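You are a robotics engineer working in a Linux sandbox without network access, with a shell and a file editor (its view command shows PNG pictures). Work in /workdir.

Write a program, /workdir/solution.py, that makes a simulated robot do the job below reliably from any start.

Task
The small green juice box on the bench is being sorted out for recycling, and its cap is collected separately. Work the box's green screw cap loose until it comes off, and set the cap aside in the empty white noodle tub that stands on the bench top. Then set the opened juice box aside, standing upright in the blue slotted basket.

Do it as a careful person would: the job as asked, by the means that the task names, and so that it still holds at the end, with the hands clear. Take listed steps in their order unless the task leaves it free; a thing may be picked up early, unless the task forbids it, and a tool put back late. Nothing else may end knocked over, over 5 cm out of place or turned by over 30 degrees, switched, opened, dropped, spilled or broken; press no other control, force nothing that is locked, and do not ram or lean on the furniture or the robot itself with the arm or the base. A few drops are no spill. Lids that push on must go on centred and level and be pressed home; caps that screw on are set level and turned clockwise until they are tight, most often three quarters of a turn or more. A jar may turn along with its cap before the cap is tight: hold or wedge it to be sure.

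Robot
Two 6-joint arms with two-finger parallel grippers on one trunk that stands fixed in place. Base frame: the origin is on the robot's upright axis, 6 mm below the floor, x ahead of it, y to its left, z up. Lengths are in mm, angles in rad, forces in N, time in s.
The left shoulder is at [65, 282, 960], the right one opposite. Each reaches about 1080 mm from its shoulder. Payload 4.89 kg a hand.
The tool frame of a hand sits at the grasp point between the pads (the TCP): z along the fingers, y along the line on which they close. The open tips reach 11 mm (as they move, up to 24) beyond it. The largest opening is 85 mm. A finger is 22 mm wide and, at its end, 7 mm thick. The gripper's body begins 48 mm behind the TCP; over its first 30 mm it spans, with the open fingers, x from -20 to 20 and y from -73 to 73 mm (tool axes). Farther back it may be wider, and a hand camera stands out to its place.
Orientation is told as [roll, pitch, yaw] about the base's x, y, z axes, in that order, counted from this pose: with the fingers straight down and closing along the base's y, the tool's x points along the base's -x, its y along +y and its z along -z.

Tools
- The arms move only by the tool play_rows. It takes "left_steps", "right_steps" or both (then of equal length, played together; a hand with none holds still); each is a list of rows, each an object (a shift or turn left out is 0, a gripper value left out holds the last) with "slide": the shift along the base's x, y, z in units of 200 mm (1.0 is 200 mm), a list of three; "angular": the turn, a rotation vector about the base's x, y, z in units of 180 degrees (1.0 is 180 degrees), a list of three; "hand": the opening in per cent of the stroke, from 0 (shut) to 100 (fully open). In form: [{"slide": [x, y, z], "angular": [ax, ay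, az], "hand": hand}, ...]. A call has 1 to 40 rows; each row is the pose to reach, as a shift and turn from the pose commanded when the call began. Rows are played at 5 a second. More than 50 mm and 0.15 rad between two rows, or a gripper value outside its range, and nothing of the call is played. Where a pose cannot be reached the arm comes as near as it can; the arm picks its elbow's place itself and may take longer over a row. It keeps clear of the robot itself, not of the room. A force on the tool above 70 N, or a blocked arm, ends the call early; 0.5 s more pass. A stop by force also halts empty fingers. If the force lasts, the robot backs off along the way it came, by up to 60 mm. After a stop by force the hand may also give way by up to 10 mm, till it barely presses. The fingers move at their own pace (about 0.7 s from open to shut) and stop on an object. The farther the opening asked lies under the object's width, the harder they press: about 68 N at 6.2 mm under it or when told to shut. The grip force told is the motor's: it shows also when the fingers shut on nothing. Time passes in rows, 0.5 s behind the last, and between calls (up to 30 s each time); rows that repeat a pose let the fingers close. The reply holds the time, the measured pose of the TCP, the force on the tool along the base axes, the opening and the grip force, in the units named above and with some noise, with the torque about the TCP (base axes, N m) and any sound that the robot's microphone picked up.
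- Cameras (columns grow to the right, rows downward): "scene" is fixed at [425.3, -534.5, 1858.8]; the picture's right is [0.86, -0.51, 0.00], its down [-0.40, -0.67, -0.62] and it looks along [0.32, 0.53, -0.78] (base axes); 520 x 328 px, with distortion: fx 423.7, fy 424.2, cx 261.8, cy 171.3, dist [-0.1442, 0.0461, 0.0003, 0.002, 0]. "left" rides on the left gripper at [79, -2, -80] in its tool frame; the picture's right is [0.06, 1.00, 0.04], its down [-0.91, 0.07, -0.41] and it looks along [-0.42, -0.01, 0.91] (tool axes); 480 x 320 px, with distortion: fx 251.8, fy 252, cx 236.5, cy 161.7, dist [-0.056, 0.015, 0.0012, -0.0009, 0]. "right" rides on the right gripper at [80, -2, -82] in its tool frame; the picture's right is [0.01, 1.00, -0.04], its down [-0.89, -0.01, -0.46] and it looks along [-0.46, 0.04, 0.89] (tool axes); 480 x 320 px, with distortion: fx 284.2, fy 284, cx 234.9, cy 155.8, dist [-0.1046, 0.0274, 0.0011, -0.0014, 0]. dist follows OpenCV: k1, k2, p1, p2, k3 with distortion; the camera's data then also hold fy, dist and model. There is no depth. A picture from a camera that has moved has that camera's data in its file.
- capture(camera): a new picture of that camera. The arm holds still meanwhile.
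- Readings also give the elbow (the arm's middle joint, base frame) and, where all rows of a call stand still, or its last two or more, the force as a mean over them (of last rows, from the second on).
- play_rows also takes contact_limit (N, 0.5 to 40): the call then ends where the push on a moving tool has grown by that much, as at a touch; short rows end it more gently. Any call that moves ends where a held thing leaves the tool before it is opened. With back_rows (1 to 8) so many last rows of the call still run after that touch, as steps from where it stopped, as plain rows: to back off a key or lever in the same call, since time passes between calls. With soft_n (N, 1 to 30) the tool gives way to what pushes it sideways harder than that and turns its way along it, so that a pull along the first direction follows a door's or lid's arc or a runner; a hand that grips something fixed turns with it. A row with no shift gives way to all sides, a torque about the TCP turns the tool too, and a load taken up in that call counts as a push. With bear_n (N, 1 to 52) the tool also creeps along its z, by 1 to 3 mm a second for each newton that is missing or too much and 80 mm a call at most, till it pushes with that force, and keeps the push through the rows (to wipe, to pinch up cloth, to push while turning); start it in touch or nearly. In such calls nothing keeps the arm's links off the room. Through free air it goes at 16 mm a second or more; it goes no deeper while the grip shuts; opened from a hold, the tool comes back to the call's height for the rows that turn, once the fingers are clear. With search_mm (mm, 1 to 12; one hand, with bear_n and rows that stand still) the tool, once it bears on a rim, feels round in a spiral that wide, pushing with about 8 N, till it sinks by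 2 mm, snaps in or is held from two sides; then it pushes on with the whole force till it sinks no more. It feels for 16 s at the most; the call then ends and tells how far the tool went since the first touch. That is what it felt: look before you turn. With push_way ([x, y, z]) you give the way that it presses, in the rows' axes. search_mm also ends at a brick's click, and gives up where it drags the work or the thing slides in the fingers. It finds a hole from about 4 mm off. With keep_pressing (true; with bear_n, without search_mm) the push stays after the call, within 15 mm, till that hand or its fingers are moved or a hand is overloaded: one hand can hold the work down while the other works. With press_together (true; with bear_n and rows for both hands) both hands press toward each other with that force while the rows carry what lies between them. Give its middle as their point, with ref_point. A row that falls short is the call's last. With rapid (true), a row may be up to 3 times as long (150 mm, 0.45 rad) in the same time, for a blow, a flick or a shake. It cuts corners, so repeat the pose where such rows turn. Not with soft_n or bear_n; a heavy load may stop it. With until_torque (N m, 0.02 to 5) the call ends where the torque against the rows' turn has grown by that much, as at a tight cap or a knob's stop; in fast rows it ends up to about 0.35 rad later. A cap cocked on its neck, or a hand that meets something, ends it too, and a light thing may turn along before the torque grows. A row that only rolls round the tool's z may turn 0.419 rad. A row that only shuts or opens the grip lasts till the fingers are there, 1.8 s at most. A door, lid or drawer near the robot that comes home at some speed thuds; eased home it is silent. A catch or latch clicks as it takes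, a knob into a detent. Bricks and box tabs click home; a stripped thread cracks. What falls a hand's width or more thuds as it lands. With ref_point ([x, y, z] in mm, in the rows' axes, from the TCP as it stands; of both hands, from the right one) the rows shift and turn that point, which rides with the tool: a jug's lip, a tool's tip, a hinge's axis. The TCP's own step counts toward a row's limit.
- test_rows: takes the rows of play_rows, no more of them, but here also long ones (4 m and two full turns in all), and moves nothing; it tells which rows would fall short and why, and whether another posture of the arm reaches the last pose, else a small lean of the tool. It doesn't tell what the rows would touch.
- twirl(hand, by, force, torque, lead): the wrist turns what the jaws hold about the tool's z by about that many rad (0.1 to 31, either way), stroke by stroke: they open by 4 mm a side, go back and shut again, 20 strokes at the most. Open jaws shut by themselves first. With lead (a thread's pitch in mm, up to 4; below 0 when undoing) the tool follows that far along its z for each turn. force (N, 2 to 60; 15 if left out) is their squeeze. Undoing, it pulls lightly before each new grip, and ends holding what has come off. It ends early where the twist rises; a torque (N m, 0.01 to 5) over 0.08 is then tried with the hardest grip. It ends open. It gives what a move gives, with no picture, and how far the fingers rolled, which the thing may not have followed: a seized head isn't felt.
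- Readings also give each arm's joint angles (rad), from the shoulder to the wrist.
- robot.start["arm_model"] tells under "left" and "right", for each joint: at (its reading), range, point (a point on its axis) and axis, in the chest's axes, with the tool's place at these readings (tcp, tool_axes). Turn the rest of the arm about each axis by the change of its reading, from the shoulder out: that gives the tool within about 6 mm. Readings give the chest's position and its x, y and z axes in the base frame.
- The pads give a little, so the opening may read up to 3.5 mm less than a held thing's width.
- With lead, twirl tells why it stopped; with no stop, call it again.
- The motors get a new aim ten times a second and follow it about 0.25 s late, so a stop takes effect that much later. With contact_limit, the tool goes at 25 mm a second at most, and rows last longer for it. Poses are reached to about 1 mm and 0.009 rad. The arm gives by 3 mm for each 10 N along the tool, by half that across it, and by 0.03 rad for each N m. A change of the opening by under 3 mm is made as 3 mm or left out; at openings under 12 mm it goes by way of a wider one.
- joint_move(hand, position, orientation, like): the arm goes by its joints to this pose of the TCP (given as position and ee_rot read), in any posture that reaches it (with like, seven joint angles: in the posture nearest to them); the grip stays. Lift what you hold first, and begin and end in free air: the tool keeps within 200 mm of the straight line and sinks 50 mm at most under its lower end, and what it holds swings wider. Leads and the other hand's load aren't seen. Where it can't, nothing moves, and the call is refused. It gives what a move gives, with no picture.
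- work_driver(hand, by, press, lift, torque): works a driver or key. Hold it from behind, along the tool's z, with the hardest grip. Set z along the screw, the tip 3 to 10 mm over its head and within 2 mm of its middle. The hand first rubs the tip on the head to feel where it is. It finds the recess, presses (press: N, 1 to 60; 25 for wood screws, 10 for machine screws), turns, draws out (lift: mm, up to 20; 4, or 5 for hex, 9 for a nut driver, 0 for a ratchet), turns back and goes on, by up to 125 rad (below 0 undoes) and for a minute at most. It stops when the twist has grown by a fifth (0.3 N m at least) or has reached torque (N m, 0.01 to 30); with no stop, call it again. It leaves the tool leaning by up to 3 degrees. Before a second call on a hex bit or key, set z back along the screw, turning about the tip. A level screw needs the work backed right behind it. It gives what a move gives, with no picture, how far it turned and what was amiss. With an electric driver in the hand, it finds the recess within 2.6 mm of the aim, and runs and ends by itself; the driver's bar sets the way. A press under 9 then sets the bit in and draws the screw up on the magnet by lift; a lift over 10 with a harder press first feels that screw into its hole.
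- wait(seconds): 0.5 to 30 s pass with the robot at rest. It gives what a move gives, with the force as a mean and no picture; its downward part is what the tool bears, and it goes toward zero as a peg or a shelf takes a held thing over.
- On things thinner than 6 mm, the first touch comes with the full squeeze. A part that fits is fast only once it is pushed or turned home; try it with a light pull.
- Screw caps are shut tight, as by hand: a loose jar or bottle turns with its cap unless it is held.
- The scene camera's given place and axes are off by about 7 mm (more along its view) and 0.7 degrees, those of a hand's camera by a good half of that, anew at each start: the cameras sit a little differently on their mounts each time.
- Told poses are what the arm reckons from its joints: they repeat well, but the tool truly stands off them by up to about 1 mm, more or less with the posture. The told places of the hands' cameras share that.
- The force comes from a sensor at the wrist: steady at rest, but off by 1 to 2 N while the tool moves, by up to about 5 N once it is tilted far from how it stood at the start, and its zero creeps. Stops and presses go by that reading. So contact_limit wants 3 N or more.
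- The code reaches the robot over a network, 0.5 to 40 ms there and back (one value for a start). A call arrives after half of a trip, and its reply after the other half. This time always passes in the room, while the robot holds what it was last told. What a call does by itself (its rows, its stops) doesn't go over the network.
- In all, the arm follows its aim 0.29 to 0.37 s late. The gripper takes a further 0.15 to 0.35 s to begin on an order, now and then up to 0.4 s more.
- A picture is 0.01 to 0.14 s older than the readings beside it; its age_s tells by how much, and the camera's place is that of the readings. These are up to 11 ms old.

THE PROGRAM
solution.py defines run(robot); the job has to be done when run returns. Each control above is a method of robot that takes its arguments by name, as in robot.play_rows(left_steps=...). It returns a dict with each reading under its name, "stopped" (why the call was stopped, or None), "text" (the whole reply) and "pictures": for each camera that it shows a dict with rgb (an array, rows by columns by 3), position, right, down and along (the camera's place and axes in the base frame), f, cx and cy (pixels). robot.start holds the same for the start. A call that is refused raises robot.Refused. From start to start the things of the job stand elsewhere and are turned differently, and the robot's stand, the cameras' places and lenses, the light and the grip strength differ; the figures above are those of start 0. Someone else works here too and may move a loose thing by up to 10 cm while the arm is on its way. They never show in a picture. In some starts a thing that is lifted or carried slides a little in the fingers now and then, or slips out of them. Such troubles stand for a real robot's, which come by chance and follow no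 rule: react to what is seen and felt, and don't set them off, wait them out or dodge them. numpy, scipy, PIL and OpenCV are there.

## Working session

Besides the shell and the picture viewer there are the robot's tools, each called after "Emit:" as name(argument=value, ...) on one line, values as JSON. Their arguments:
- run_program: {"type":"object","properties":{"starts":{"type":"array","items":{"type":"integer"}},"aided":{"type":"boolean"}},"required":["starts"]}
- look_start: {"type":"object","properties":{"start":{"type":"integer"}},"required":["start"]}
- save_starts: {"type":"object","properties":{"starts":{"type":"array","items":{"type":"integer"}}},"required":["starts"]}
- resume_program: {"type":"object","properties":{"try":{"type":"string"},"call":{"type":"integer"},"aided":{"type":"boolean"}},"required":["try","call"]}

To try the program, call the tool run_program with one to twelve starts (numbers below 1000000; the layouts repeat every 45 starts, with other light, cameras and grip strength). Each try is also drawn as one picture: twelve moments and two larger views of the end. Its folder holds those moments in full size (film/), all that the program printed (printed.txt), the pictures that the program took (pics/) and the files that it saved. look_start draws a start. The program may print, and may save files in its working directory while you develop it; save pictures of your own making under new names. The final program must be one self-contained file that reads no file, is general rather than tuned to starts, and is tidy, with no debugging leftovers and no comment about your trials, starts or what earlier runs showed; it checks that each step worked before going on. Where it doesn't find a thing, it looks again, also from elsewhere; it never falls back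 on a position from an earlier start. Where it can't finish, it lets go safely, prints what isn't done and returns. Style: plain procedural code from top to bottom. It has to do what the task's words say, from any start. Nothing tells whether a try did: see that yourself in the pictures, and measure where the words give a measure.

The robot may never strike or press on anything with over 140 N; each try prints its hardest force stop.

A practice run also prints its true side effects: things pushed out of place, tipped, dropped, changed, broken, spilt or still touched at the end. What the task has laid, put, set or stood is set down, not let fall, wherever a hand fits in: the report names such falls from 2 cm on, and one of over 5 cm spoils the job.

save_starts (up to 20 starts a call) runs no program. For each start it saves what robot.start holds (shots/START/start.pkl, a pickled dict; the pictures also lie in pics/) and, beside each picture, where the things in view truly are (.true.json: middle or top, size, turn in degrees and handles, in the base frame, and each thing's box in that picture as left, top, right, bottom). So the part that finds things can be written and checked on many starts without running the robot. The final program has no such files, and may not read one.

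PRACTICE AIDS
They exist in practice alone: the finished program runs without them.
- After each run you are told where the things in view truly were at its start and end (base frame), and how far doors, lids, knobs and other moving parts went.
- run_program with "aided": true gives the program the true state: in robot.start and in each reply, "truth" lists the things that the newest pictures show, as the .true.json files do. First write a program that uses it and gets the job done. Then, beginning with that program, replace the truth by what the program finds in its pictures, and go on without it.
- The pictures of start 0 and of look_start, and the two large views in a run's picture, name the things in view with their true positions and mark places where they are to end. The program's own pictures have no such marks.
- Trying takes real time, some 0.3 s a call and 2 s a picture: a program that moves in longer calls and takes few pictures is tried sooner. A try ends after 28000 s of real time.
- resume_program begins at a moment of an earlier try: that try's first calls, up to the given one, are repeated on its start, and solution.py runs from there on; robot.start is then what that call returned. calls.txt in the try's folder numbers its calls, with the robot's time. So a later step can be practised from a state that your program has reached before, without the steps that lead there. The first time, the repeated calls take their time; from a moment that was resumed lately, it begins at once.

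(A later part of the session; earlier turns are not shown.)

View /workdir/view/b.png

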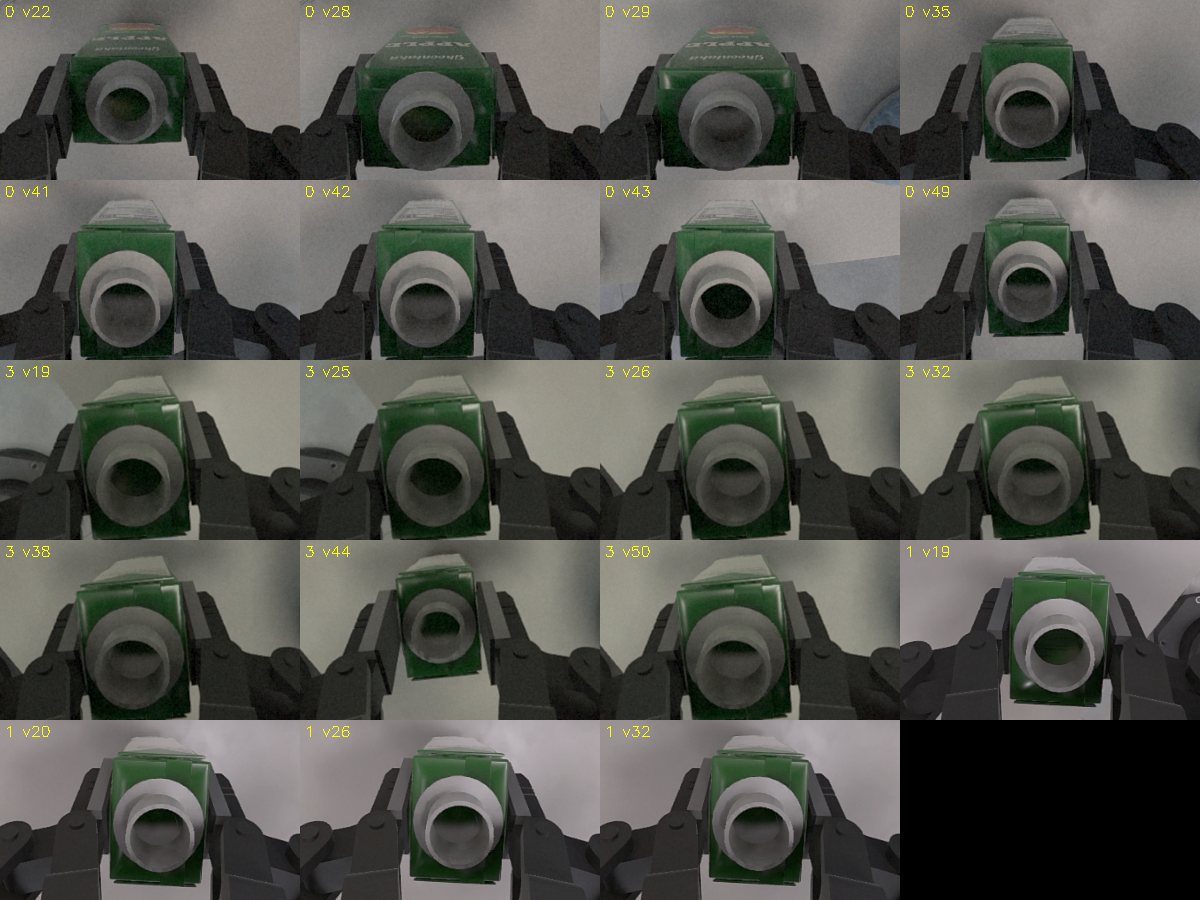

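```bash
cd /workdir/dev && wc -l p*.py && cat p1_motion.py
```

```text
  336 p1_motion.py
  415 p2_vision.py
  214 p3_plan.py
  361 p4_task.py
   76 p5_debug.py
 1402 total
"""Unscrew the juice box's cap, lay the cap in the noodle tub, stand the box in the blue basket.

The right hand holds the box from the side while the left hand twirls the cap off. A box that
stands where the two hands cannot work on it is first carried to a free spot by its cap.
Lengths are in mm. A pose is a pair (position, rotation matrix) in the base frame.
"""
from itertools import product
from types import SimpleNamespace

import cv2
import numpy as np
from scipy import ndimage
from scipy.spatial.distance import cdist
from scipy.spatial.transform import Rotation

UP = np.array([0.0, 0.0, 1.0])
TOOL_DOWN = np.diag([-1.0, 1.0, -1.0])
SIDE = {"left": -1, "right": 1}
OTHER = {"left": "right", "right": "left"}
OPEN = 85.0
UPPER_ARM, FOREARM, WRIST_OFFSET, WRIST_LINK, TOOL_LENGTH = 425.0, 392.0, 134.0, 100.0, 242.0

# Usual sizes of the things. The cameras measure a scale for each.
BOX_LENGTH, BOX_WIDTH, BOX_EDGE_WIDTH, BOX_SHOULDER = 46.8, 36.5, 33.3, 105.7
FLANGE_RADIUS, FLANGE_TOP, NECK_WIDTH, NECK_TOP = 16.6, 106.5, 24.0, 118.0
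CAP_WIDTH, CAP_BOTTOM, CAP_TOP = 27.0, 110.5, 121.5
CAP_BALLS = np.array([[-7.0, 0.0, 20.0, 9.0], [7.0, 0.0, 20.0, 9.0]])
VESSELS = {
    "tub": SimpleNamespace(height=85.0, rim=61.0, foot=47.0, mouth=55.0, floor=44.0),
    "basket": SimpleNamespace(height=210.0, rim=103.5, foot=70.0, mouth=94.0, floor=66.0),
}
# The share of a fitted outline that must lie on edges for a thing to count as seen: from afar, close by.
GLIMPSED, SEEN = 0.36, 0.56


# ---------------------------------------------------------------- geometry

def unit(v):
    return v / np.maximum(np.linalg.norm(v, axis=-1, keepdims=True), 1e-9)


def turn(vector):
    return Rotation.from_rotvec(vector).as_matrix()


def turn_vector(matrix):
    return Rotation.from_matrix(matrix).as_rotvec()


def yawed(degrees):
    return turn(UP * np.radians(degrees))


def heading(v):
    return np.degrees(np.arctan2(v[1], v[0]))


def apart(a, b):
    """Distance between two points as seen from above."""
    return np.hypot(a[0] - b[0], a[1] - b[1])


def pointing(azimuth, lean, roll=0.0):
    """Tool axes with the fingers leaning toward an azimuth. At roll 0 the camera is below them."""
    return yawed(azimuth) @ turn([0, -np.radians(lean), 0]) @ TOOL_DOWN @ yawed(roll)


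def shifted(pose, shift):
    return pose[0] + shift, pose[1]


def backed(pose, distance):
    return shifted(pose, -distance * pose[1][:, 2])


def carried(pose, old, new):
    """Where a pose goes when it rides with a thing from the thing's old pose to its new one."""
    rotation = new[1] @ old[1].T
    return new[0] + rotation @ (pose[0] - old[0]), rotation @ pose[1]


def upright(pose):
    return pose[1][2, 2] > 0.9


def circle(radius, height, count=48):
    angle = np.arange(count) * 2 * np.pi / count
    return np.column_stack([radius * np.cos(angle), radius * np.sin(angle), np.full(count, height)])


# ---------------------------------------------------------------- the robot's shape and reach

def shoulder(hand):
    return np.array([60.0, -420.0 * SIDE[hand], 960.0])


def tip_reach(gap):
    """How far the finger tips stand out beyond the TCP at an opening."""
    return np.sqrt(57.15 ** 2 - (gap / 2 - 5.5) ** 2) - 33.0


def arm_postures(hand, poses):
    """For tool poses: the slack to the arm's limits, the last joint's angle, balls round the arm."""
    places, axes = np.array([p for p, _ in poses]), np.array([r for _, r in poses])
    side, tool_x, tool_z = SIDE[hand], axes[:, :, 0], axes[:, :, 2]
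    wrist = places - TOOL_LENGTH * tool_z - shoulder(hand)
    pan = (np.arctan2(wrist[:, 1], wrist[:, 0])
           - side * np.arcsin(np.minimum(WRIST_OFFSET / np.hypot(wrist[:, 0], wrist[:, 1]), 1)))
    ahead = np.column_stack([np.cos(pan), np.sin(pan), 0 * pan])
    across = np.column_stack([-np.sin(pan), np.cos(pan), 0 * pan])
    link = unit(np.cross(tool_z, across))
    end = wrist - WRIST_LINK * link - WRIST_OFFSET * side * across
    span = np.linalg.norm(end, axis=1)
    bend = np.arccos(np.clip((span ** 2 - UPPER_ARM ** 2 - FOREARM ** 2) / (2 * UPPER_ARM * FOREARM), -1, 1))
    lift = (np.arctan2((end * ahead).sum(1), end[:, 2])
            - np.arctan2(FOREARM * np.sin(bend), UPPER_ARM + FOREARM * np.cos(bend)))
    rise = np.arctan2(link[:, 2], (link * ahead).sum(1))
    roll = side * np.arctan2((np.cross(tool_x, link) * tool_z).sum(1), -(link * tool_x).sum(1))
    slack = np.min([UPPER_ARM + FOREARM - span, span - 330, 200 * (4.76 - lift - bend - rise),
                    200 * (rise + 0.7), 400 * (3.05 - abs(roll)),
                    300 * (0.97 - abs((tool_z * across).sum(1)))], axis=0)
    elbow = UPPER_ARM * (np.sin(lift)[:, None] * ahead + np.cos(lift)[:, None] * UP)
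    balls = [wrist, wrist + 20 * link, wrist - 50 * link, wrist - 100 * link, wrist - 120 * link,
             end + 67 * side * across, end - 20 * side * across]
    balls += [end + share * (elbow - end) for share in (0, 0.15, 0.3, 0.45, 0.6, 0.8, 1)]
    return slack, roll, np.stack(balls, axis=1) + shoulder(hand)


def hand_balls(gap):
    """Balls (x, y, z, radius) in the tool frame that cover fingers, body and camera."""
    half, tip = gap / 2, tip_reach(gap)
    joint, knuckle = np.array([half + 20, tip - 46]), np.array([53 + 0.1 * gap, -63 - 0.28 * gap])
    balls = [(0, 0, z, 38) for z in (-135, -165, -195)]
    balls += [(*point, 9) for point in circle(29, -113, 8)]
    balls += [(80, 0, -98, 22), (52, 0, -114, 10)]
    for s in (-1, 1):
        balls += [(x, s * (half + 6), tip - back, 7) for x in (-5, 5) for back in (7, 19, 31)]
        balls += [(x, s * joint[0], joint[1], 10) for x in (-6, 6)]
        balls += [(0, s * y, z, 9) for y, z in np.linspace(joint, knuckle, 4)[1:]]
        balls += [(0, s * 14, -68, 20), (0, s * 22, -88, 20), (-42, s * 8, -93, 13), (-42, s * 8, -111, 13)]
    return np.array(balls, float)


def robot_balls(hand, poses, tool_balls):
    """Centres and radii of the balls round an arm and its tool at each pose, and the arm's slack."""
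    slack, _, arm = arm_postures(hand, poses)
    tool = np.array([p + tool_balls[:, :3] @ r.T for p, r in poses])
    radii = np.concatenate([np.full(arm.shape[1], 48.0), tool_balls[:, 3]])
    return np.concatenate([arm, tool], axis=1), radii, slack


def other_arm(job, hand):
    """Centres and radii of the balls round the other arm as it stands."""
    other = OTHER[hand]
    centres, radii, _ = robot_balls(other, [tool_pose(job, other)], hand_balls(opening(job, other)))
    return centres[0], radii


def box_balls(job, grasp):
    """Balls round the box in the frame of a tool that holds it."""
    foot, axes = job.pose["box"]
    points = np.array(list(product((-12, 12), (-8, 8), np.linspace(9, 97, 6)))) * job.scale["box"]
    return np.column_stack([(foot + points @ axes.T - grasp[0]) @ grasp[1], np.full(len(points), 14.0)])


# ---------------------------------------------------------------- free room

def supposing(job, **poses):
    """A copy of the job in which some things stand elsewhere, or are left out if given as None."""
    moved = {name: pose for name, pose in {**job.pose, **poses}.items() if pose is not None}
    return SimpleNamespace(**{**vars(job), "pose": moved})


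def distance_to_vessel(job, name, points):
    """Distance to the wall of the tub or the basket, from inside or outside."""
    size, scale = VESSELS[name], job.scale[name]
    local = (points - job.pose[name][0]) / scale
    radial, height = np.hypot(local[..., 0], local[..., 1]), local[..., 2]
    inner = np.interp(height, [0, size.height], [size.floor, size.mouth])
    outer = np.interp(height, [0, size.height - 25, size.height - 10], [size.foot, size.mouth, size.rim])
    beside = np.maximum(np.maximum(inner - radial, radial - outer), 0)
    return scale * np.hypot(beside, np.maximum(height - size.height, 0))


def distance_to_box(job, points):
    foot, axes = job.pose["box"]
    half = np.array([BOX_LENGTH + 3, BOX_WIDTH + 2, CAP_TOP]) / 2 * job.scale["box"]
    return np.linalg.norm(np.maximum(abs((points - foot) @ axes - UP * half[2]) - half, 0), axis=-1)


def distance_to_edge(job, points):
    return points[..., 0] - np.polyval(job.edge, points[..., 1])


def distance_to_clutter(job, points):
    cells = (points - job.clutter.origin) / job.clutter.cell
    return ndimage.map_coordinates(job.clutter.distance, np.moveaxis(cells, -1, 0), order=1, mode="nearest")


def room(job, hand, poses, gap, load=None, with_arm=True):
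    """Free room at each pose: the least of the arm's slack and the distances to all things."""
    balls = hand_balls(gap)
    centres, radii, slack = robot_balls(hand, poses, balls if load is None else np.vstack([balls, load]))
    distances = [distance_to_vessel(job, name, centres) for name in VESSELS if name in job.pose]
    if job.clutter is not None:
        # The map of the clutter errs on the large side, so reaching into it counts for less.
        spare = distance_to_clutter(job, centres) - radii
        distances.append(radii + np.maximum(spare, 7 + 0.05 * spare))
    if "box" in job.pose and (load is None or load is CAP_BALLS):
        distances.append(distance_to_box(job, centres))
    if with_arm:
        theirs, their_radii = other_arm(job, hand)
        between = cdist(centres.reshape(-1, 3), theirs) - their_radii
        distances.append(between.min(axis=1).reshape(centres.shape[:2]))
    free = np.minimum(slack, (np.min(distances, axis=0) - radii).min(axis=1))
    own = len(radii) - (0 if load is None else len(load))
    return np.minimum(free, 5 * (centres[:, :own, 2] - radii[:own] - job.bench).min(axis=1))


def line(hand, start, goal, step=15.0, turn_step=0.1):
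    """Poses after start up to goal, turning the way that the last joint's range allows."""
    (p0, r0), (p1, r1) = start, goal
    normal = np.cross(r0[:, 2], r1[:, 2])
    swing = unit(normal) * np.arctan2(np.linalg.norm(normal), r0[:, 2] @ r1[:, 2])
    twist = turn_vector((turn(swing) @ r0).T @ r1)[2]
    rolls = arm_postures(hand, [start, goal])[1]
    laps = round((SIDE[hand] * (rolls[1] - rolls[0]) - twist) / (2 * np.pi))
    swing, twist = (swing, twist + 2 * np.pi * laps) if laps else (turn_vector(r1 @ r0.T), 0.0)
    count = int(max(np.linalg.norm(p1 - p0) / step, np.hypot(np.linalg.norm(swing), twist) / turn_step)) + 1
    shares = np.arange(1, count + 1)[:, None] / count
    return list(zip(p0 + shares * (p1 - p0), turn(shares * swing) @ r0 @ turn(shares * UP * twist)))


def find_route(job, hand, start, goal, gap, load=None, margin=20.0, level=False):
    """Corner poses of a short free way to a goal, or None. With level, the load is never tilted."""
    def free(poses):
        places = np.array([p for p, _ in poses])
        needed = np.min([np.full(len(poses), margin)] + [
            at_end - 2 + 0.08 * np.maximum(np.linalg.norm(places - end[0], axis=1) - 40, 0)
            for end, at_end in zip((start, goal), at_ends)], axis=0)
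        untilted = not level or all((r @ start[1][2])[2] > 0.995 for _, r in poses)
        return untilted and bool(np.all(room(job, hand, poses, gap, load) >= needed))

    def corners(end):
        back = unit((shoulder(hand) - end[0]) * [1, 1, 0])
        shifts = [UP * rise + back * pull for rise in (0, 40, 90, 150, 220, 300) for pull in (0, 50, 120, 250)]
        shifts += [-distance * end[1][:, 2] for distance in (60, 130, 220)]
        return [shifted(end, shift) for shift in shifts if free(line(hand, end, shifted(end, shift)))]

    def length(pair):
        return np.linalg.norm(np.diff([start[0], pair[0][0], pair[1][0], goal[0]], axis=0), axis=1).sum()

    at_ends = room(job, hand, [start, goal], gap, load)
    if free(line(hand, start, goal)):
        return [goal]
    for first, second in sorted(product(corners(start), corners(goal)), key=length):
        if free(line(hand, first, second)):
            return [first, second, goal]
    return None


# ---------------------------------------------------------------- moving

def tool_pose(job, hand):
    axes = Rotation.from_euler("xyz", job.now[hand + "_ee_rot"]).as_matrix() @ TOOL_DOWN
    return np.array(job.now[hand + "_position"], float), axes


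def opening(job, hand):
    return job.now[hand + "_finger_gap"]


def squeeze(job, hand):
    return job.now[hand + "_grip_force"]


def holds(job, hand, width):
    return squeeze(job, hand) > 5 and abs(opening(job, hand) - width) < 6


def play(job, hand, poses, **options):
    """Play poses as rows. Returns why the arm stopped early, or None."""
    origin = tool_pose(job, hand)
    while poses:
        rows = []
        for place, axes in poses[:40]:
            angular = turn_vector(axes @ origin[1].T) / np.pi
            if np.linalg.norm(angular) > 0.9:
                break
            rows.append({"slide": ((place - origin[0]) / 200).tolist(), "angular": angular.tolist()})
        job.now = job.robot.play_rows(**{hand + "_steps": rows}, **options)
        if job.now["stopped"]:
            return job.now["stopped"]
        origin, poses = poses[len(rows) - 1], poses[len(rows):]
    return None


def slide(job, hand, goal, step=12.0, **options):
    """Go straight to a pose. Returns why the arm stopped early, or None."""
    return play(job, hand, line(hand, tool_pose(job, hand), goal, step), **options)


def travel(job, hand, goal, level=False):
    """Go to a pose round all known things, more slowly with a load. True if the hand got there."""
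    start, load = tool_pose(job, hand), job.load[hand]
    for margin in (25.0, 15.0, 7.0):
        route = find_route(job, hand, start, goal, opening(job, hand), load, margin, level)
        if route:
            pace = (42.0, 0.13) if load is None else (22.0, 0.08)
            poses = [pose for a, b in zip([start] + route, route) for pose in line(hand, a, b, *pace)]
            return not play(job, hand, poses) and np.linalg.norm(tool_pose(job, hand)[0] - goal[0]) < 5
    return False


def set_opening(job, hand, gap):
    row = {"hand": float(np.clip(100 * gap / OPEN, 0, 100))}
    job.now = job.robot.play_rows(**{hand + "_steps": [row]})


def close_on(job, hand, width, force):
    """Close on a thing of about this width, a little at a time, till the squeeze has reached force."""
    set_opening(job, hand, width + 1)
    for gap in width - np.arange(3.5, 13, 3):
        set_opening(job, hand, gap)
        if squeeze(job, hand) >= force:
            break
    return holds(job, hand, width)


def rest_pose(job, hand):
    return np.array([540.0, -380.0 * SIDE[hand], job.bench + 340]), TOOL_DOWN


def rest(job, hand):
    if np.linalg.norm(tool_pose(job, hand)[0] - rest_pose(job, hand)[0]) > 10:
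        travel(job, hand, rest_pose(job, hand))
```

```bash
cd /workdir/dev && cat p2_vision.py
```

```text
# ---------------------------------------------------------------- pictures

def project(view, points):
    """Pixels of points. Those far outside the field of view land outside the picture."""
    local = (points - view.eye) @ view.axes
    depth = np.maximum(local[..., 2], 1e-3)
    x, y = np.clip(local[..., 0] / depth, -3, 3), np.clip(local[..., 1] / depth, -3, 3)
    k1, k2, p1, p2, k3 = view.dist
    r2 = np.minimum(x * x + y * y, 2.5)
    gain = 1 + r2 * (k1 + r2 * (k2 + r2 * k3))
    return view.centre + view.focal * np.stack([x * gain + 2 * p1 * x * y + p2 * (r2 + 2 * x * x),
                                                y * gain + 2 * p2 * x * y + p1 * (r2 + 2 * y * y)], axis=-1)


def sample(image, pixels):
    return ndimage.map_coordinates(image.astype(np.float32, copy=False), [pixels[..., 1], pixels[..., 0]], order=1)


def ramp(value, low, high):
    return np.clip((value - low) / (high - low), 0, 1)


def read_picture(picture):
    """A picture's camera, and maps of brightness and of the job's colours against the grey bench."""
    logs = np.log(cv2.GaussianBlur(picture["rgb"].astype(np.float32), (0, 0), 0.7) + 8)
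    light = logs.mean(axis=2)
    tint = logs[..., 1:2] - logs[..., ::2]
    greys = tint[light > np.percentile(light, 40)]
    grey = np.median(greys, axis=0)
    for spread in (0.2, 0.1, 0.06):
        near = np.linalg.norm(greys - grey, axis=1) < spread
        grey = np.median(greys[near], axis=0) if near.any() else grey
    over_red, over_blue = np.moveaxis(tint - grey, -1, 0)
    return SimpleNamespace(
        eye=np.array(picture["position"], float), dist=picture["dist"],
        axes=np.column_stack([picture["right"], picture["down"], picture["along"]]),
        focal=np.array([picture["f"], picture["fy"]]), centre=np.array([picture["cx"], picture["cy"]]),
        seen=np.ones(light.shape, np.float32), light=light, colour=np.hypot(over_red, over_blue),
        green=ramp(np.minimum(np.minimum(over_red, 1.5 * over_blue), 2.2 * over_red - over_blue), 0.05, 0.6),
        blue=ramp(np.minimum(over_red - over_blue, 0.1 - 2.5 * over_blue), 0.15, 0.5), red=ramp(-over_red, 0.12, 0.4))


def hide(view, centres, radii):
    """Mark the part of a picture that balls cover as not seen."""
    depths = (centres - view.eye) @ view.axes[:, 2]
    for pixel, depth, radius in zip(project(view, centres), depths, radii):
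        if depth > radius + 3:
            cv2.circle(view.seen, tuple(int(v) for v in pixel), int(1.3 * view.focal[0] * radius / depth + 3), 0, -1)


def past_basket(view):
    """A copy of a view in which what the blue basket covers counts as not seen."""
    return SimpleNamespace(**{**vars(view), "seen": view.seen * (disc_mean(view.blue, 3) < 0.45)})


# ---------------------------------------------------------------- fitting outlines
# A shape is a list of convex parts (corners, shade), drawn in order. The shade is 1 where the map
# that is fitted is high, 0 where it is low like the background, and None where it can be either.

def block(xs, ys, zs):
    return np.array(list(product(xs, ys, zs)), float)


def drum(radius, low, high):
    return np.vstack([circle(radius, low), circle(radius, high)])


def finger_shape(_eye):
    """The pads of the fully open hand, in the tool frame."""
    pad = block((-9.4, 9.4), (42.5, 49), (-26, 11))
    pad[:, 1] -= 0.5 * (pad[:, 2] < 0)
    parts = [(pad, 1), (block((9.4,), (48.5, 58), (-26, 9.5)), None), (block((-15, 15), (36, 58), (-34, -22)), None)]
    return [(corners * [1, s, 1], shade) for s in (-1, 1) for corners, shade in parts]


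def tub_shape(_eye):
    return [(circle(VESSELS["tub"].rim, VESSELS["tub"].height), 1)]


def basket_shape(_eye):
    size = VESSELS["basket"]
    return [(np.vstack([circle(size.foot, 2), circle(size.mouth, size.height - 10)]), 1),
            (drum(size.rim, size.height - 9, size.height - 3), 1)]


def box_shape(eye, capped=True):
    """The box as seen from a point in its own frame. Its glossy sides look grey at a grazing angle."""
    x, y, top = BOX_LENGTH / 2, BOX_EDGE_WIDTH / 2, BOX_SHOULDER
    sight = unit(eye - UP * top / 2)
    body = [(block((-x, x), (s * y,), (0, top)), 1 if s * sight[1] > 0.55 else None)
            for s in (-1, 1) if s * sight[1] > 0.35]
    body += [(block((s * x,), (-y, y), (0, top)), None) for s in (-1, 1) if s * sight[0] > 0.35]
    cap, neck = drum(CAP_WIDTH / 2 - 0.6, CAP_BOTTOM - 0.6, CAP_TOP - 2.3), drum(NECK_WIDTH / 2, FLANGE_TOP, NECK_TOP)
    spout = [(circle(FLANGE_RADIUS, FLANGE_TOP), 0), (cap, 1) if capped else (neck, None)]
    if eye[2] > top:
        return body + [(block((-x, x), (-y, y), (top,)), 1)] + spout
    return spout + body + [(block((-x, x), (-y, y), (0,)), None)] * bool(eye[2] < 0)


def spout_shape(_eye):
    """The bare spout from above: a white ring round a dark hole."""
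    return [(circle(FLANGE_RADIUS, FLANGE_TOP), 1), (circle(NECK_WIDTH / 2 - 3, NECK_TOP), 0)]


def front_shape(_eye):
    """The box's broad face: green, with a red apple near the foot."""
    y = BOX_WIDTH / 2
    return [(block((-21.5, 21.5), (y - 1,), (0, BOX_SHOULDER)), 1), (circle(17, y)[:, [0, 2, 1]] + UP * 27, 0)]


def label_shape(_eye):
    """The box's narrow face: a white label, with a green ear folded over its top."""
    x = BOX_LENGTH / 2 - 1
    return [(block((x,), (-14.5, 14.5), (3, 96.5)), 1), (np.array([[x, -16, 107], [x, 16, 107], [x, 0, 90]]), 0)]


def cap_shape(_eye):
    return [(drum(CAP_WIDTH / 2 - 0.6, 0.5, CAP_TOP - CAP_BOTTOM - 1.5), 1)]


def outline(view, shape, pose, scale):
    """Points on a shape's visible edges, in its own frame, and the normals along which the map falls."""
    hulls, edges = [], []
    for corners, _ in shape:
        pixels = project(view, pose[0] + scale * corners @ pose[1].T)
        order = cv2.convexHull(pixels.astype(np.float32), returnPoints=False)[:, 0]
        ring, loop = pixels[np.append(order, order[0])], corners[np.append(order, order[0])]
        sides = np.diff(ring, axis=0)
        normals = unit(sides[:, ::-1] * [1, -1])
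        along = np.append(0, np.cumsum(np.linalg.norm(sides, axis=1)))
        marks = np.arange(1, along[-1], max(2, along[-1] / 150))
        hulls.append((normals, (normals * ring[:-1]).sum(1)))
        edges.append((np.column_stack([np.interp(marks, along, c) for c in loop.T]),
                      normals[np.searchsorted(along, marks) - 1]))
    points, falls = [np.empty((0, 3))], [np.empty((0, 2))]
    for index, ((_, shade), (local, normals)) in enumerate(zip(shape, edges)):
        if shade is None:
            continue
        outside = project(view, pose[0] + scale * local @ pose[1].T) + normals
        keep, behind = sample(view.seen, outside) > 0.99, np.zeros(len(local))
        for other, (hull_normals, limits) in enumerate(hulls):
            depth = (outside @ hull_normals.T - limits).max(axis=1)
            if other > index:
                keep &= depth > 2
            elif other < index:
                behind[depth < 0] = shade if shape[other][1] is None else shape[other][1]
        keep &= behind != shade
        points.append(local[keep])
        falls.append(normals[keep] * (1 if shade else -1))
    return np.vstack(points), np.vstack(falls)


def best_shift(views, channel, shape_from, pose, scale, shifts):
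    """Of many shifts of a pose, the one at which the shape's outline has most contrast: (contrast, pose)."""
    total, count = np.zeros(len(shifts)), 20
    for view in views:
        local, normals = outline(view, shape_from((view.eye - pose[0]) @ pose[1] / scale), pose, scale)
        pixels, image = project(view, pose[0] + shifts[:, None] + scale * local @ pose[1].T), getattr(view, channel)
        total += np.clip(sample(image, pixels - 2 * normals) - sample(image, pixels + 2 * normals), -0.5, 0.5).sum(1)
        count += len(local)
    return total.max() / count, shifted(pose, shifts[total.argmax()])


def find_edges(image, pixels, normals, reach, contrast, either_way):
    """Along each normal: the offset of the clearest edge near by, and whether there is one."""
    steps = np.arange(-reach - 1, reach + 1.1, 0.5)
    profile = sample(image, pixels[:, None] + steps[:, None] * normals[:, None])
    fall, steps = profile[:, :-4] - profile[:, 4:], steps[2:-2]
    fall = abs(fall) if either_way else np.maximum(fall, 0)
    best = np.argmax(np.sqrt(fall) * (1 - 0.5 * (steps / reach) ** 2), axis=1)
    peak = fall[np.arange(len(best)), best]
    weight = np.maximum(fall - 0.6 * peak[:, None], 0) * (abs(steps - steps[best, None]) <= 1.5) + 1e-9
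    return (weight * steps).sum(1) / weight.sum(1), peak > contrast


def fit_shape(views, channel, shape_from, pose, scale, leeway, contrast=0.12, either_way=False):
    """Shift, swivel and scale a shape till its edges lie on those in the views.

    leeway tells by how much x, y, z, yaw (rad) and scale may be off. Returns the pose, the scale,
    the share of the outline that lies on an edge, and how many points of the outline were in view.
    """
    def placed(change):
        return (pose[0] + change[:3], turn(UP * change[3]) @ pose[1]), scale + change[4]

    def pixels(view, local, change):
        (place, axes), size = placed(change)
        return project(view, place + size * local @ axes.T)

    def misses(change):
        return np.concatenate([((pixels(view, local, change) - found) * normals).sum(1)
                               for view, local, normals, found in matches])

    leeway, change, count = np.maximum(leeway, 1e-6), np.zeros(5), 0
    for reach in (6, 3.5, 2.5):
        matches, count = [], 0
        for view in views:
            now, size = placed(change)
            local, normals = outline(view, shape_from((view.eye - now[0]) @ now[1] / size), now, size)
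            at = pixels(view, local, change)
            offsets, good = find_edges(getattr(view, channel), at, normals, reach, contrast, either_way)
            matches.append((view, local[good], normals[good], (at + offsets[:, None] * normals)[good]))
            count += len(local)
        for _ in range(4):
            miss = misses(change)
            slope = np.column_stack([misses(change + step) - miss for step in np.diag(leeway) * 0.01]) / 0.01
            weight = 1 / (1 + (miss / (0.25 * reach)) ** 2) / 4
            change -= leeway * np.linalg.solve(slope.T @ (weight[:, None] * slope) + np.eye(5),
                                               slope.T @ (weight * miss) + change / leeway)
    return SimpleNamespace(pose=placed(change)[0], scale=placed(change)[1], count=count,
                           support=np.sum(1 - ramp(abs(misses(change)), 0.5, 2)) / max(count, 1))


def fit_near(views, channel, shape_from, poses, scale, span, leeway):
    """Fit a shape, starting from the one of several poses that looks best after a shift within span."""
    shifts = block(np.arange(-span, span + 1, 2.5), np.arange(-span, span + 1, 2.5), (0,))
    trials = [best_shift(views, channel, shape_from, pose, scale, shifts) for pose in poses]
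    return fit_shape(views, channel, shape_from, max(trials, key=lambda trial: trial[0])[1], scale, leeway)


def fit_standing_box(job, views, foot, leeway):
    def shape_from(eye):
        return box_shape(eye, job.capped)

    poses, scale = [(foot, yawed(yaw)) for yaw in range(-90, 90, 10)], job.scale["box"]
    fit = fit_near(views, "green", shape_from, poses, scale, 15, leeway)
    crosswise = fit_near(views, "green", shape_from, [(fit.pose[0], yawed(90) @ fit.pose[1])], scale, 7.5, leeway)
    return fit if fit.support > crosswise.support else crosswise


def fit_lying_box(job, views, area, leeway):
    """Fits of a box that lies on either kind of face, tried at each red apple and each green ear."""
    fits, scale = [], job.scale["box"]
    for colour, mark, radius, channel, shape_from, axes in (
            ("red", (0, BOX_WIDTH / 2, 27), 13, "green", front_shape, turn([np.pi / 2, 0, 0])),
            ("green", (BOX_LENGTH / 2, 0, 103), 7, "light", label_shape, turn([0, -np.pi / 2, 0]))):
        mark = scale * axes @ mark
        for guess in patch_guesses(views, colour, area, 2 * mark[2], radius):
            poses = [(guess + UP * 2 * mark[2] - yawed(yaw) @ mark, yawed(yaw) @ axes) for yaw in range(0, 360, 5)]
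            fits.append(fit_near(views, channel, shape_from, poses, scale, 12.5, leeway))
    return fits


def fit_tub(job, views, foot, leeway):
    """The tub's rim may be lighter or darker than the bench, and the edge of its floor runs close by."""
    fits = [fit_shape(views, "light", tub_shape, (foot + shift, np.eye(3)), job.scale["tub"], leeway, 0.03, True)
            for shift in circle(4, 0, 4)]
    return max(fits, key=lambda fit: fit.support)


# ---------------------------------------------------------------- searching the bench from above

def bench_grid(area, cell):
    """Points that cover a level rectangle, given by its two corners."""
    low, high = area
    x, y = np.meshgrid(np.arange(low[0], high[0], cell), np.arange(low[1], high[1], cell), indexing="ij")
    return np.stack([x, y, np.full(x.shape, low[2])], axis=-1).astype(float)


def disc_mean(image, radius):
    size = 2 * int(radius) + 1
    disc = cv2.getStructuringElement(cv2.MORPH_ELLIPSE, (size, size)).astype(np.float32)
    return cv2.filter2D(image.astype(np.float32), -1, disc / disc.sum())


def peaks(score, grid, least, spacing, count):
    """The grid points of the highest separate peaks of a score."""
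    score, found = score.copy(), []
    while len(found) < count and score.max() > least:
        found.append(grid[np.unravel_index(score.argmax(), score.shape)])
        score[np.linalg.norm(grid - found[-1], axis=-1) < spacing] = -np.inf
    return found


def basket_guesses(views, area):
    """Places where both the foot and the mouth of a basket would look blue."""
    grid, size = bench_grid(area, 5), VESSELS["basket"]
    blue, seen = 0, 0.3
    for view, (height, radius) in product(views, ((0, size.foot), (size.height, size.rim))):
        pixels = project(view, grid + UP * height)
        blue = blue + disc_mean(sample((disc_mean(view.blue, 3) > 0.15) * view.seen, pixels), radius / 5)
        seen = seen + disc_mean(sample(view.seen, pixels), radius / 5)
    return peaks(blue / seen, grid, 0.3, 100, 2)


def tub_guesses(job, views, area):
    """Places where edges at the height of the tub's rim form a ring of its size."""
    cell, size, scale = 2.5, VESSELS["tub"], job.scale["tub"]
    grid, offsets = bench_grid(area, cell), bench_grid(((-75, -75, 0), (76, 76, 0)), cell) @ [1, 1j, 0]
    ring = np.exp(-0.5 * ((abs(offsets) - size.rim * scale) / 2) ** 2)
    kernel = ring / ring.sum() * np.exp(2j * np.angle(offsets))
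    total, weight = 0, 0.4
    for view in views:
        pixels = project(view, grid + UP * size.height * scale)
        seen = ndimage.minimum_filter(sample(view.seen, pixels), 3)
        along_x, along_y = np.gradient(sample(view.light, pixels))
        edges = seen * (along_x + 1j * along_y) ** 2 / (along_x ** 2 + along_y ** 2 + 0.025 ** 2)
        score = sum(cv2.filter2D(part(edges).copy(), -1, part(kernel).copy()) for part in (np.real, np.imag))
        total = total + ndimage.gaussian_filter(ndimage.maximum_filter(score, 3), 0.7)
        weight = weight + cv2.filter2D(seen, -1, abs(kernel))
    return peaks(total / weight, grid, 0.1, 40, 3)


def patch_guesses(views, colour, area, height, radius):
    """Places where the views agree on a small patch of a colour at a height."""
    grid = bench_grid(area, 3)
    least, count = 1, 0
    for view in views:
        pixels = project(view, grid + UP * height)
        seen = disc_mean(sample(view.seen, pixels), radius / 3) > 0.8
        least = np.minimum(least, np.where(seen, disc_mean(sample(getattr(view, colour), pixels), radius / 3), 1))
        count = count + seen
    least = least * np.minimum(count / min(len(views), 2), 1) ** 0.5
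    return peaks(least - disc_mean(least, radius), grid, 0.1, 2 * radius, 5)


def find_thing(job, name, views, area, leeway, least):
    """The best fit of a thing inside a rectangle of the bench, or None if its support is under least."""
    def fit_round(channel, shape_from, guesses, span):
        return [fit_near(views, channel, shape_from, [(foot, np.eye(3))], job.scale[name], span, leeway)
                for foot in guesses]

    def merit(fit):
        return fit.support * fit.count / (fit.count + 30)

    if name != "basket":
        views = [past_basket(view) for view in views]
    if name == "basket":
        fits = fit_round("blue", basket_shape, basket_guesses(views, area), 40)
    elif name == "tub":
        fits = [fit_tub(job, views, foot, leeway) for foot in tub_guesses(job, views, area)]
    elif name == "cap":
        fits = sorted(fit_round("green", cap_shape, patch_guesses(views, "green", area, 8, 10), 10), key=merit)[::-1]
    else:
        feet = patch_guesses(views, "green", area, FLANGE_TOP * job.scale["box"], 20)
        fits = [fit_standing_box(job, views, foot, leeway) for foot in feet]
        if max(map(merit, fits), default=0) < least + 0.1:
            fits += fit_lying_box(job, views, area, leeway)
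        fits.sort(key=merit, reverse=True)
    return next((fit for fit in fits if fit.count > 20 and fit.support > least), None)


def find_front_edge(job, views):
    """The bench's front edge as (slope, x at y = 0)."""
    grid = bench_grid(((520, -120, job.bench), (820, 520, job.bench)), 2.5)
    total, weight = 0, 0.5
    for view in views:
        pixels = project(view, grid)
        seen = ndimage.minimum_filter(sample(view.seen, pixels), 5)
        steps = sum(abs(np.gradient(sample(image, pixels), axis=0)) for image in (view.light, view.colour))
        total, weight = total + seen * ndimage.maximum_filter1d(ramp(steps, 0.02, 0.08), 3, axis=0), weight + seen
    lines = block(np.arange(-0.3, 0.3, 0.005), np.arange(530, 810, 2.5), (0,))
    rows = (lines[:, :1] * grid[0, :, 1] + lines[:, 1:2] - grid[0, 0, 0]) / 2.5
    columns = np.broadcast_to(np.arange(grid.shape[1]), rows.shape)
    return lines[ndimage.map_coordinates(total / weight, [rows, columns], order=1).mean(1).argmax(), :2]


def map_clutter(job, views):
    """Signed distances to whatever else stands on the bench: what no view sees the bare bench through."""
    cell, origin, layers = 10.0, np.array([560.0, -400.0, job.bench + 5]), 25
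    cells = origin + cell * np.moveaxis(np.indices((70, 120, 42)), 0, -1)
    known = [job.pose[name][0] + np.vstack([circle(size.foot + 22, 0), circle(size.rim + 8, size.height)])
             for name, size in VESSELS.items()]
    foot, axes = job.pose["box"]
    known.append(foot + block((-36, 36), (-32, 32), (-3, 125)) @ axes.T)
    bare, covered = 0, 0
    for view in views:
        seen = view.seen.copy()
        for corners in known:
            cv2.fillConvexPoly(seen, cv2.convexHull(project(view, corners).astype(np.int32)), 0)
        smooth = cv2.GaussianBlur(view.light, (0, 0), 1)
        rough = disc_mean(abs(smooth - cv2.GaussianBlur(smooth, (0, 0), 3)), 3)
        busy = (view.colour > 0.28) | (rough > 0.035) | (view.light < np.median(view.light) - 0.8)
        pixels = project(view, cells[:, :, :layers])
        seen, busy = sample(seen, pixels) > 0.9, sample(ndimage.binary_closing(busy, iterations=2), pixels) > 0.5
        bare, covered = bare + (seen & ~busy), covered + (seen & busy)
    solid = np.zeros(cells.shape[:3], bool)
    solid[:, :, :layers] = (bare == 0) & (covered >= 2)
    solid &= (distance_to_edge(job, cells) > 30) & (distance_to_box(job, cells) > 16)
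    for layer in range(1, layers):
        below = solid[:, :, layer - 1]
        solid[:, :, layer] &= ndimage.binary_dilation(below) if layer % 2 else below
    solid[-1, :, 0] = True
    distance = ndimage.distance_transform_edt(~solid) - ndimage.distance_transform_edt(solid)
    return SimpleNamespace(origin=origin, cell=cell, distance=cell * (distance - 0.4 * np.sign(distance)))


# ---------------------------------------------------------------- the hand cameras

def calibrate(job, hand, views):
    """Find where a hand's camera truly sits from where it sees the hand's own open fingers."""
    place, axes = views[0].tool
    own = SimpleNamespace(**{**vars(views[0]), "eye": job.mount[hand][0], "axes": axes.T @ views[0].axes})
    own.dark = -np.mean([np.exp(view.light - np.median(view.light)) for view in views], axis=0)
    own.seen = np.ones_like(own.dark)
    steps = np.arange(-15, 15.1, 1.25)
    _, pose = best_shift([own], "dark", finger_shape, (np.zeros(3), np.eye(3)), 1, block(steps, steps, steps[::2]))
    fit = fit_shape([own], "dark", finger_shape, pose, 1, (5, 5, 5, 0, 0), contrast=0.1)
    job.mount[hand] = own.eye - fit.pose[0] * (fit.support > 0.6), own.axes[:, 2]
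    for view in views:
        view.eye = view.tool[0] + view.tool[1] @ job.mount[hand][0]


def look(job, hand, mask_load=True):
    """A new view through a hand's camera, with the robot and what it holds masked out."""
    view = read_picture(job.robot.capture(camera=hand)["pictures"][hand])
    place, axes = view.tool = tool_pose(job, hand)
    view.eye = place + axes @ job.mount[hand][0]
    balls, load = hand_balls(opening(job, hand)), job.load[hand]
    balls = np.vstack([balls[balls[:, 0] < 40]] + [load] * (mask_load and load is not None))
    hide(view, place + balls[:, :3] @ axes.T, balls[:, 3])
    centres, radii = other_arm(job, hand)
    hide(view, centres[radii > 30], radii[radii > 30])
    return view
```

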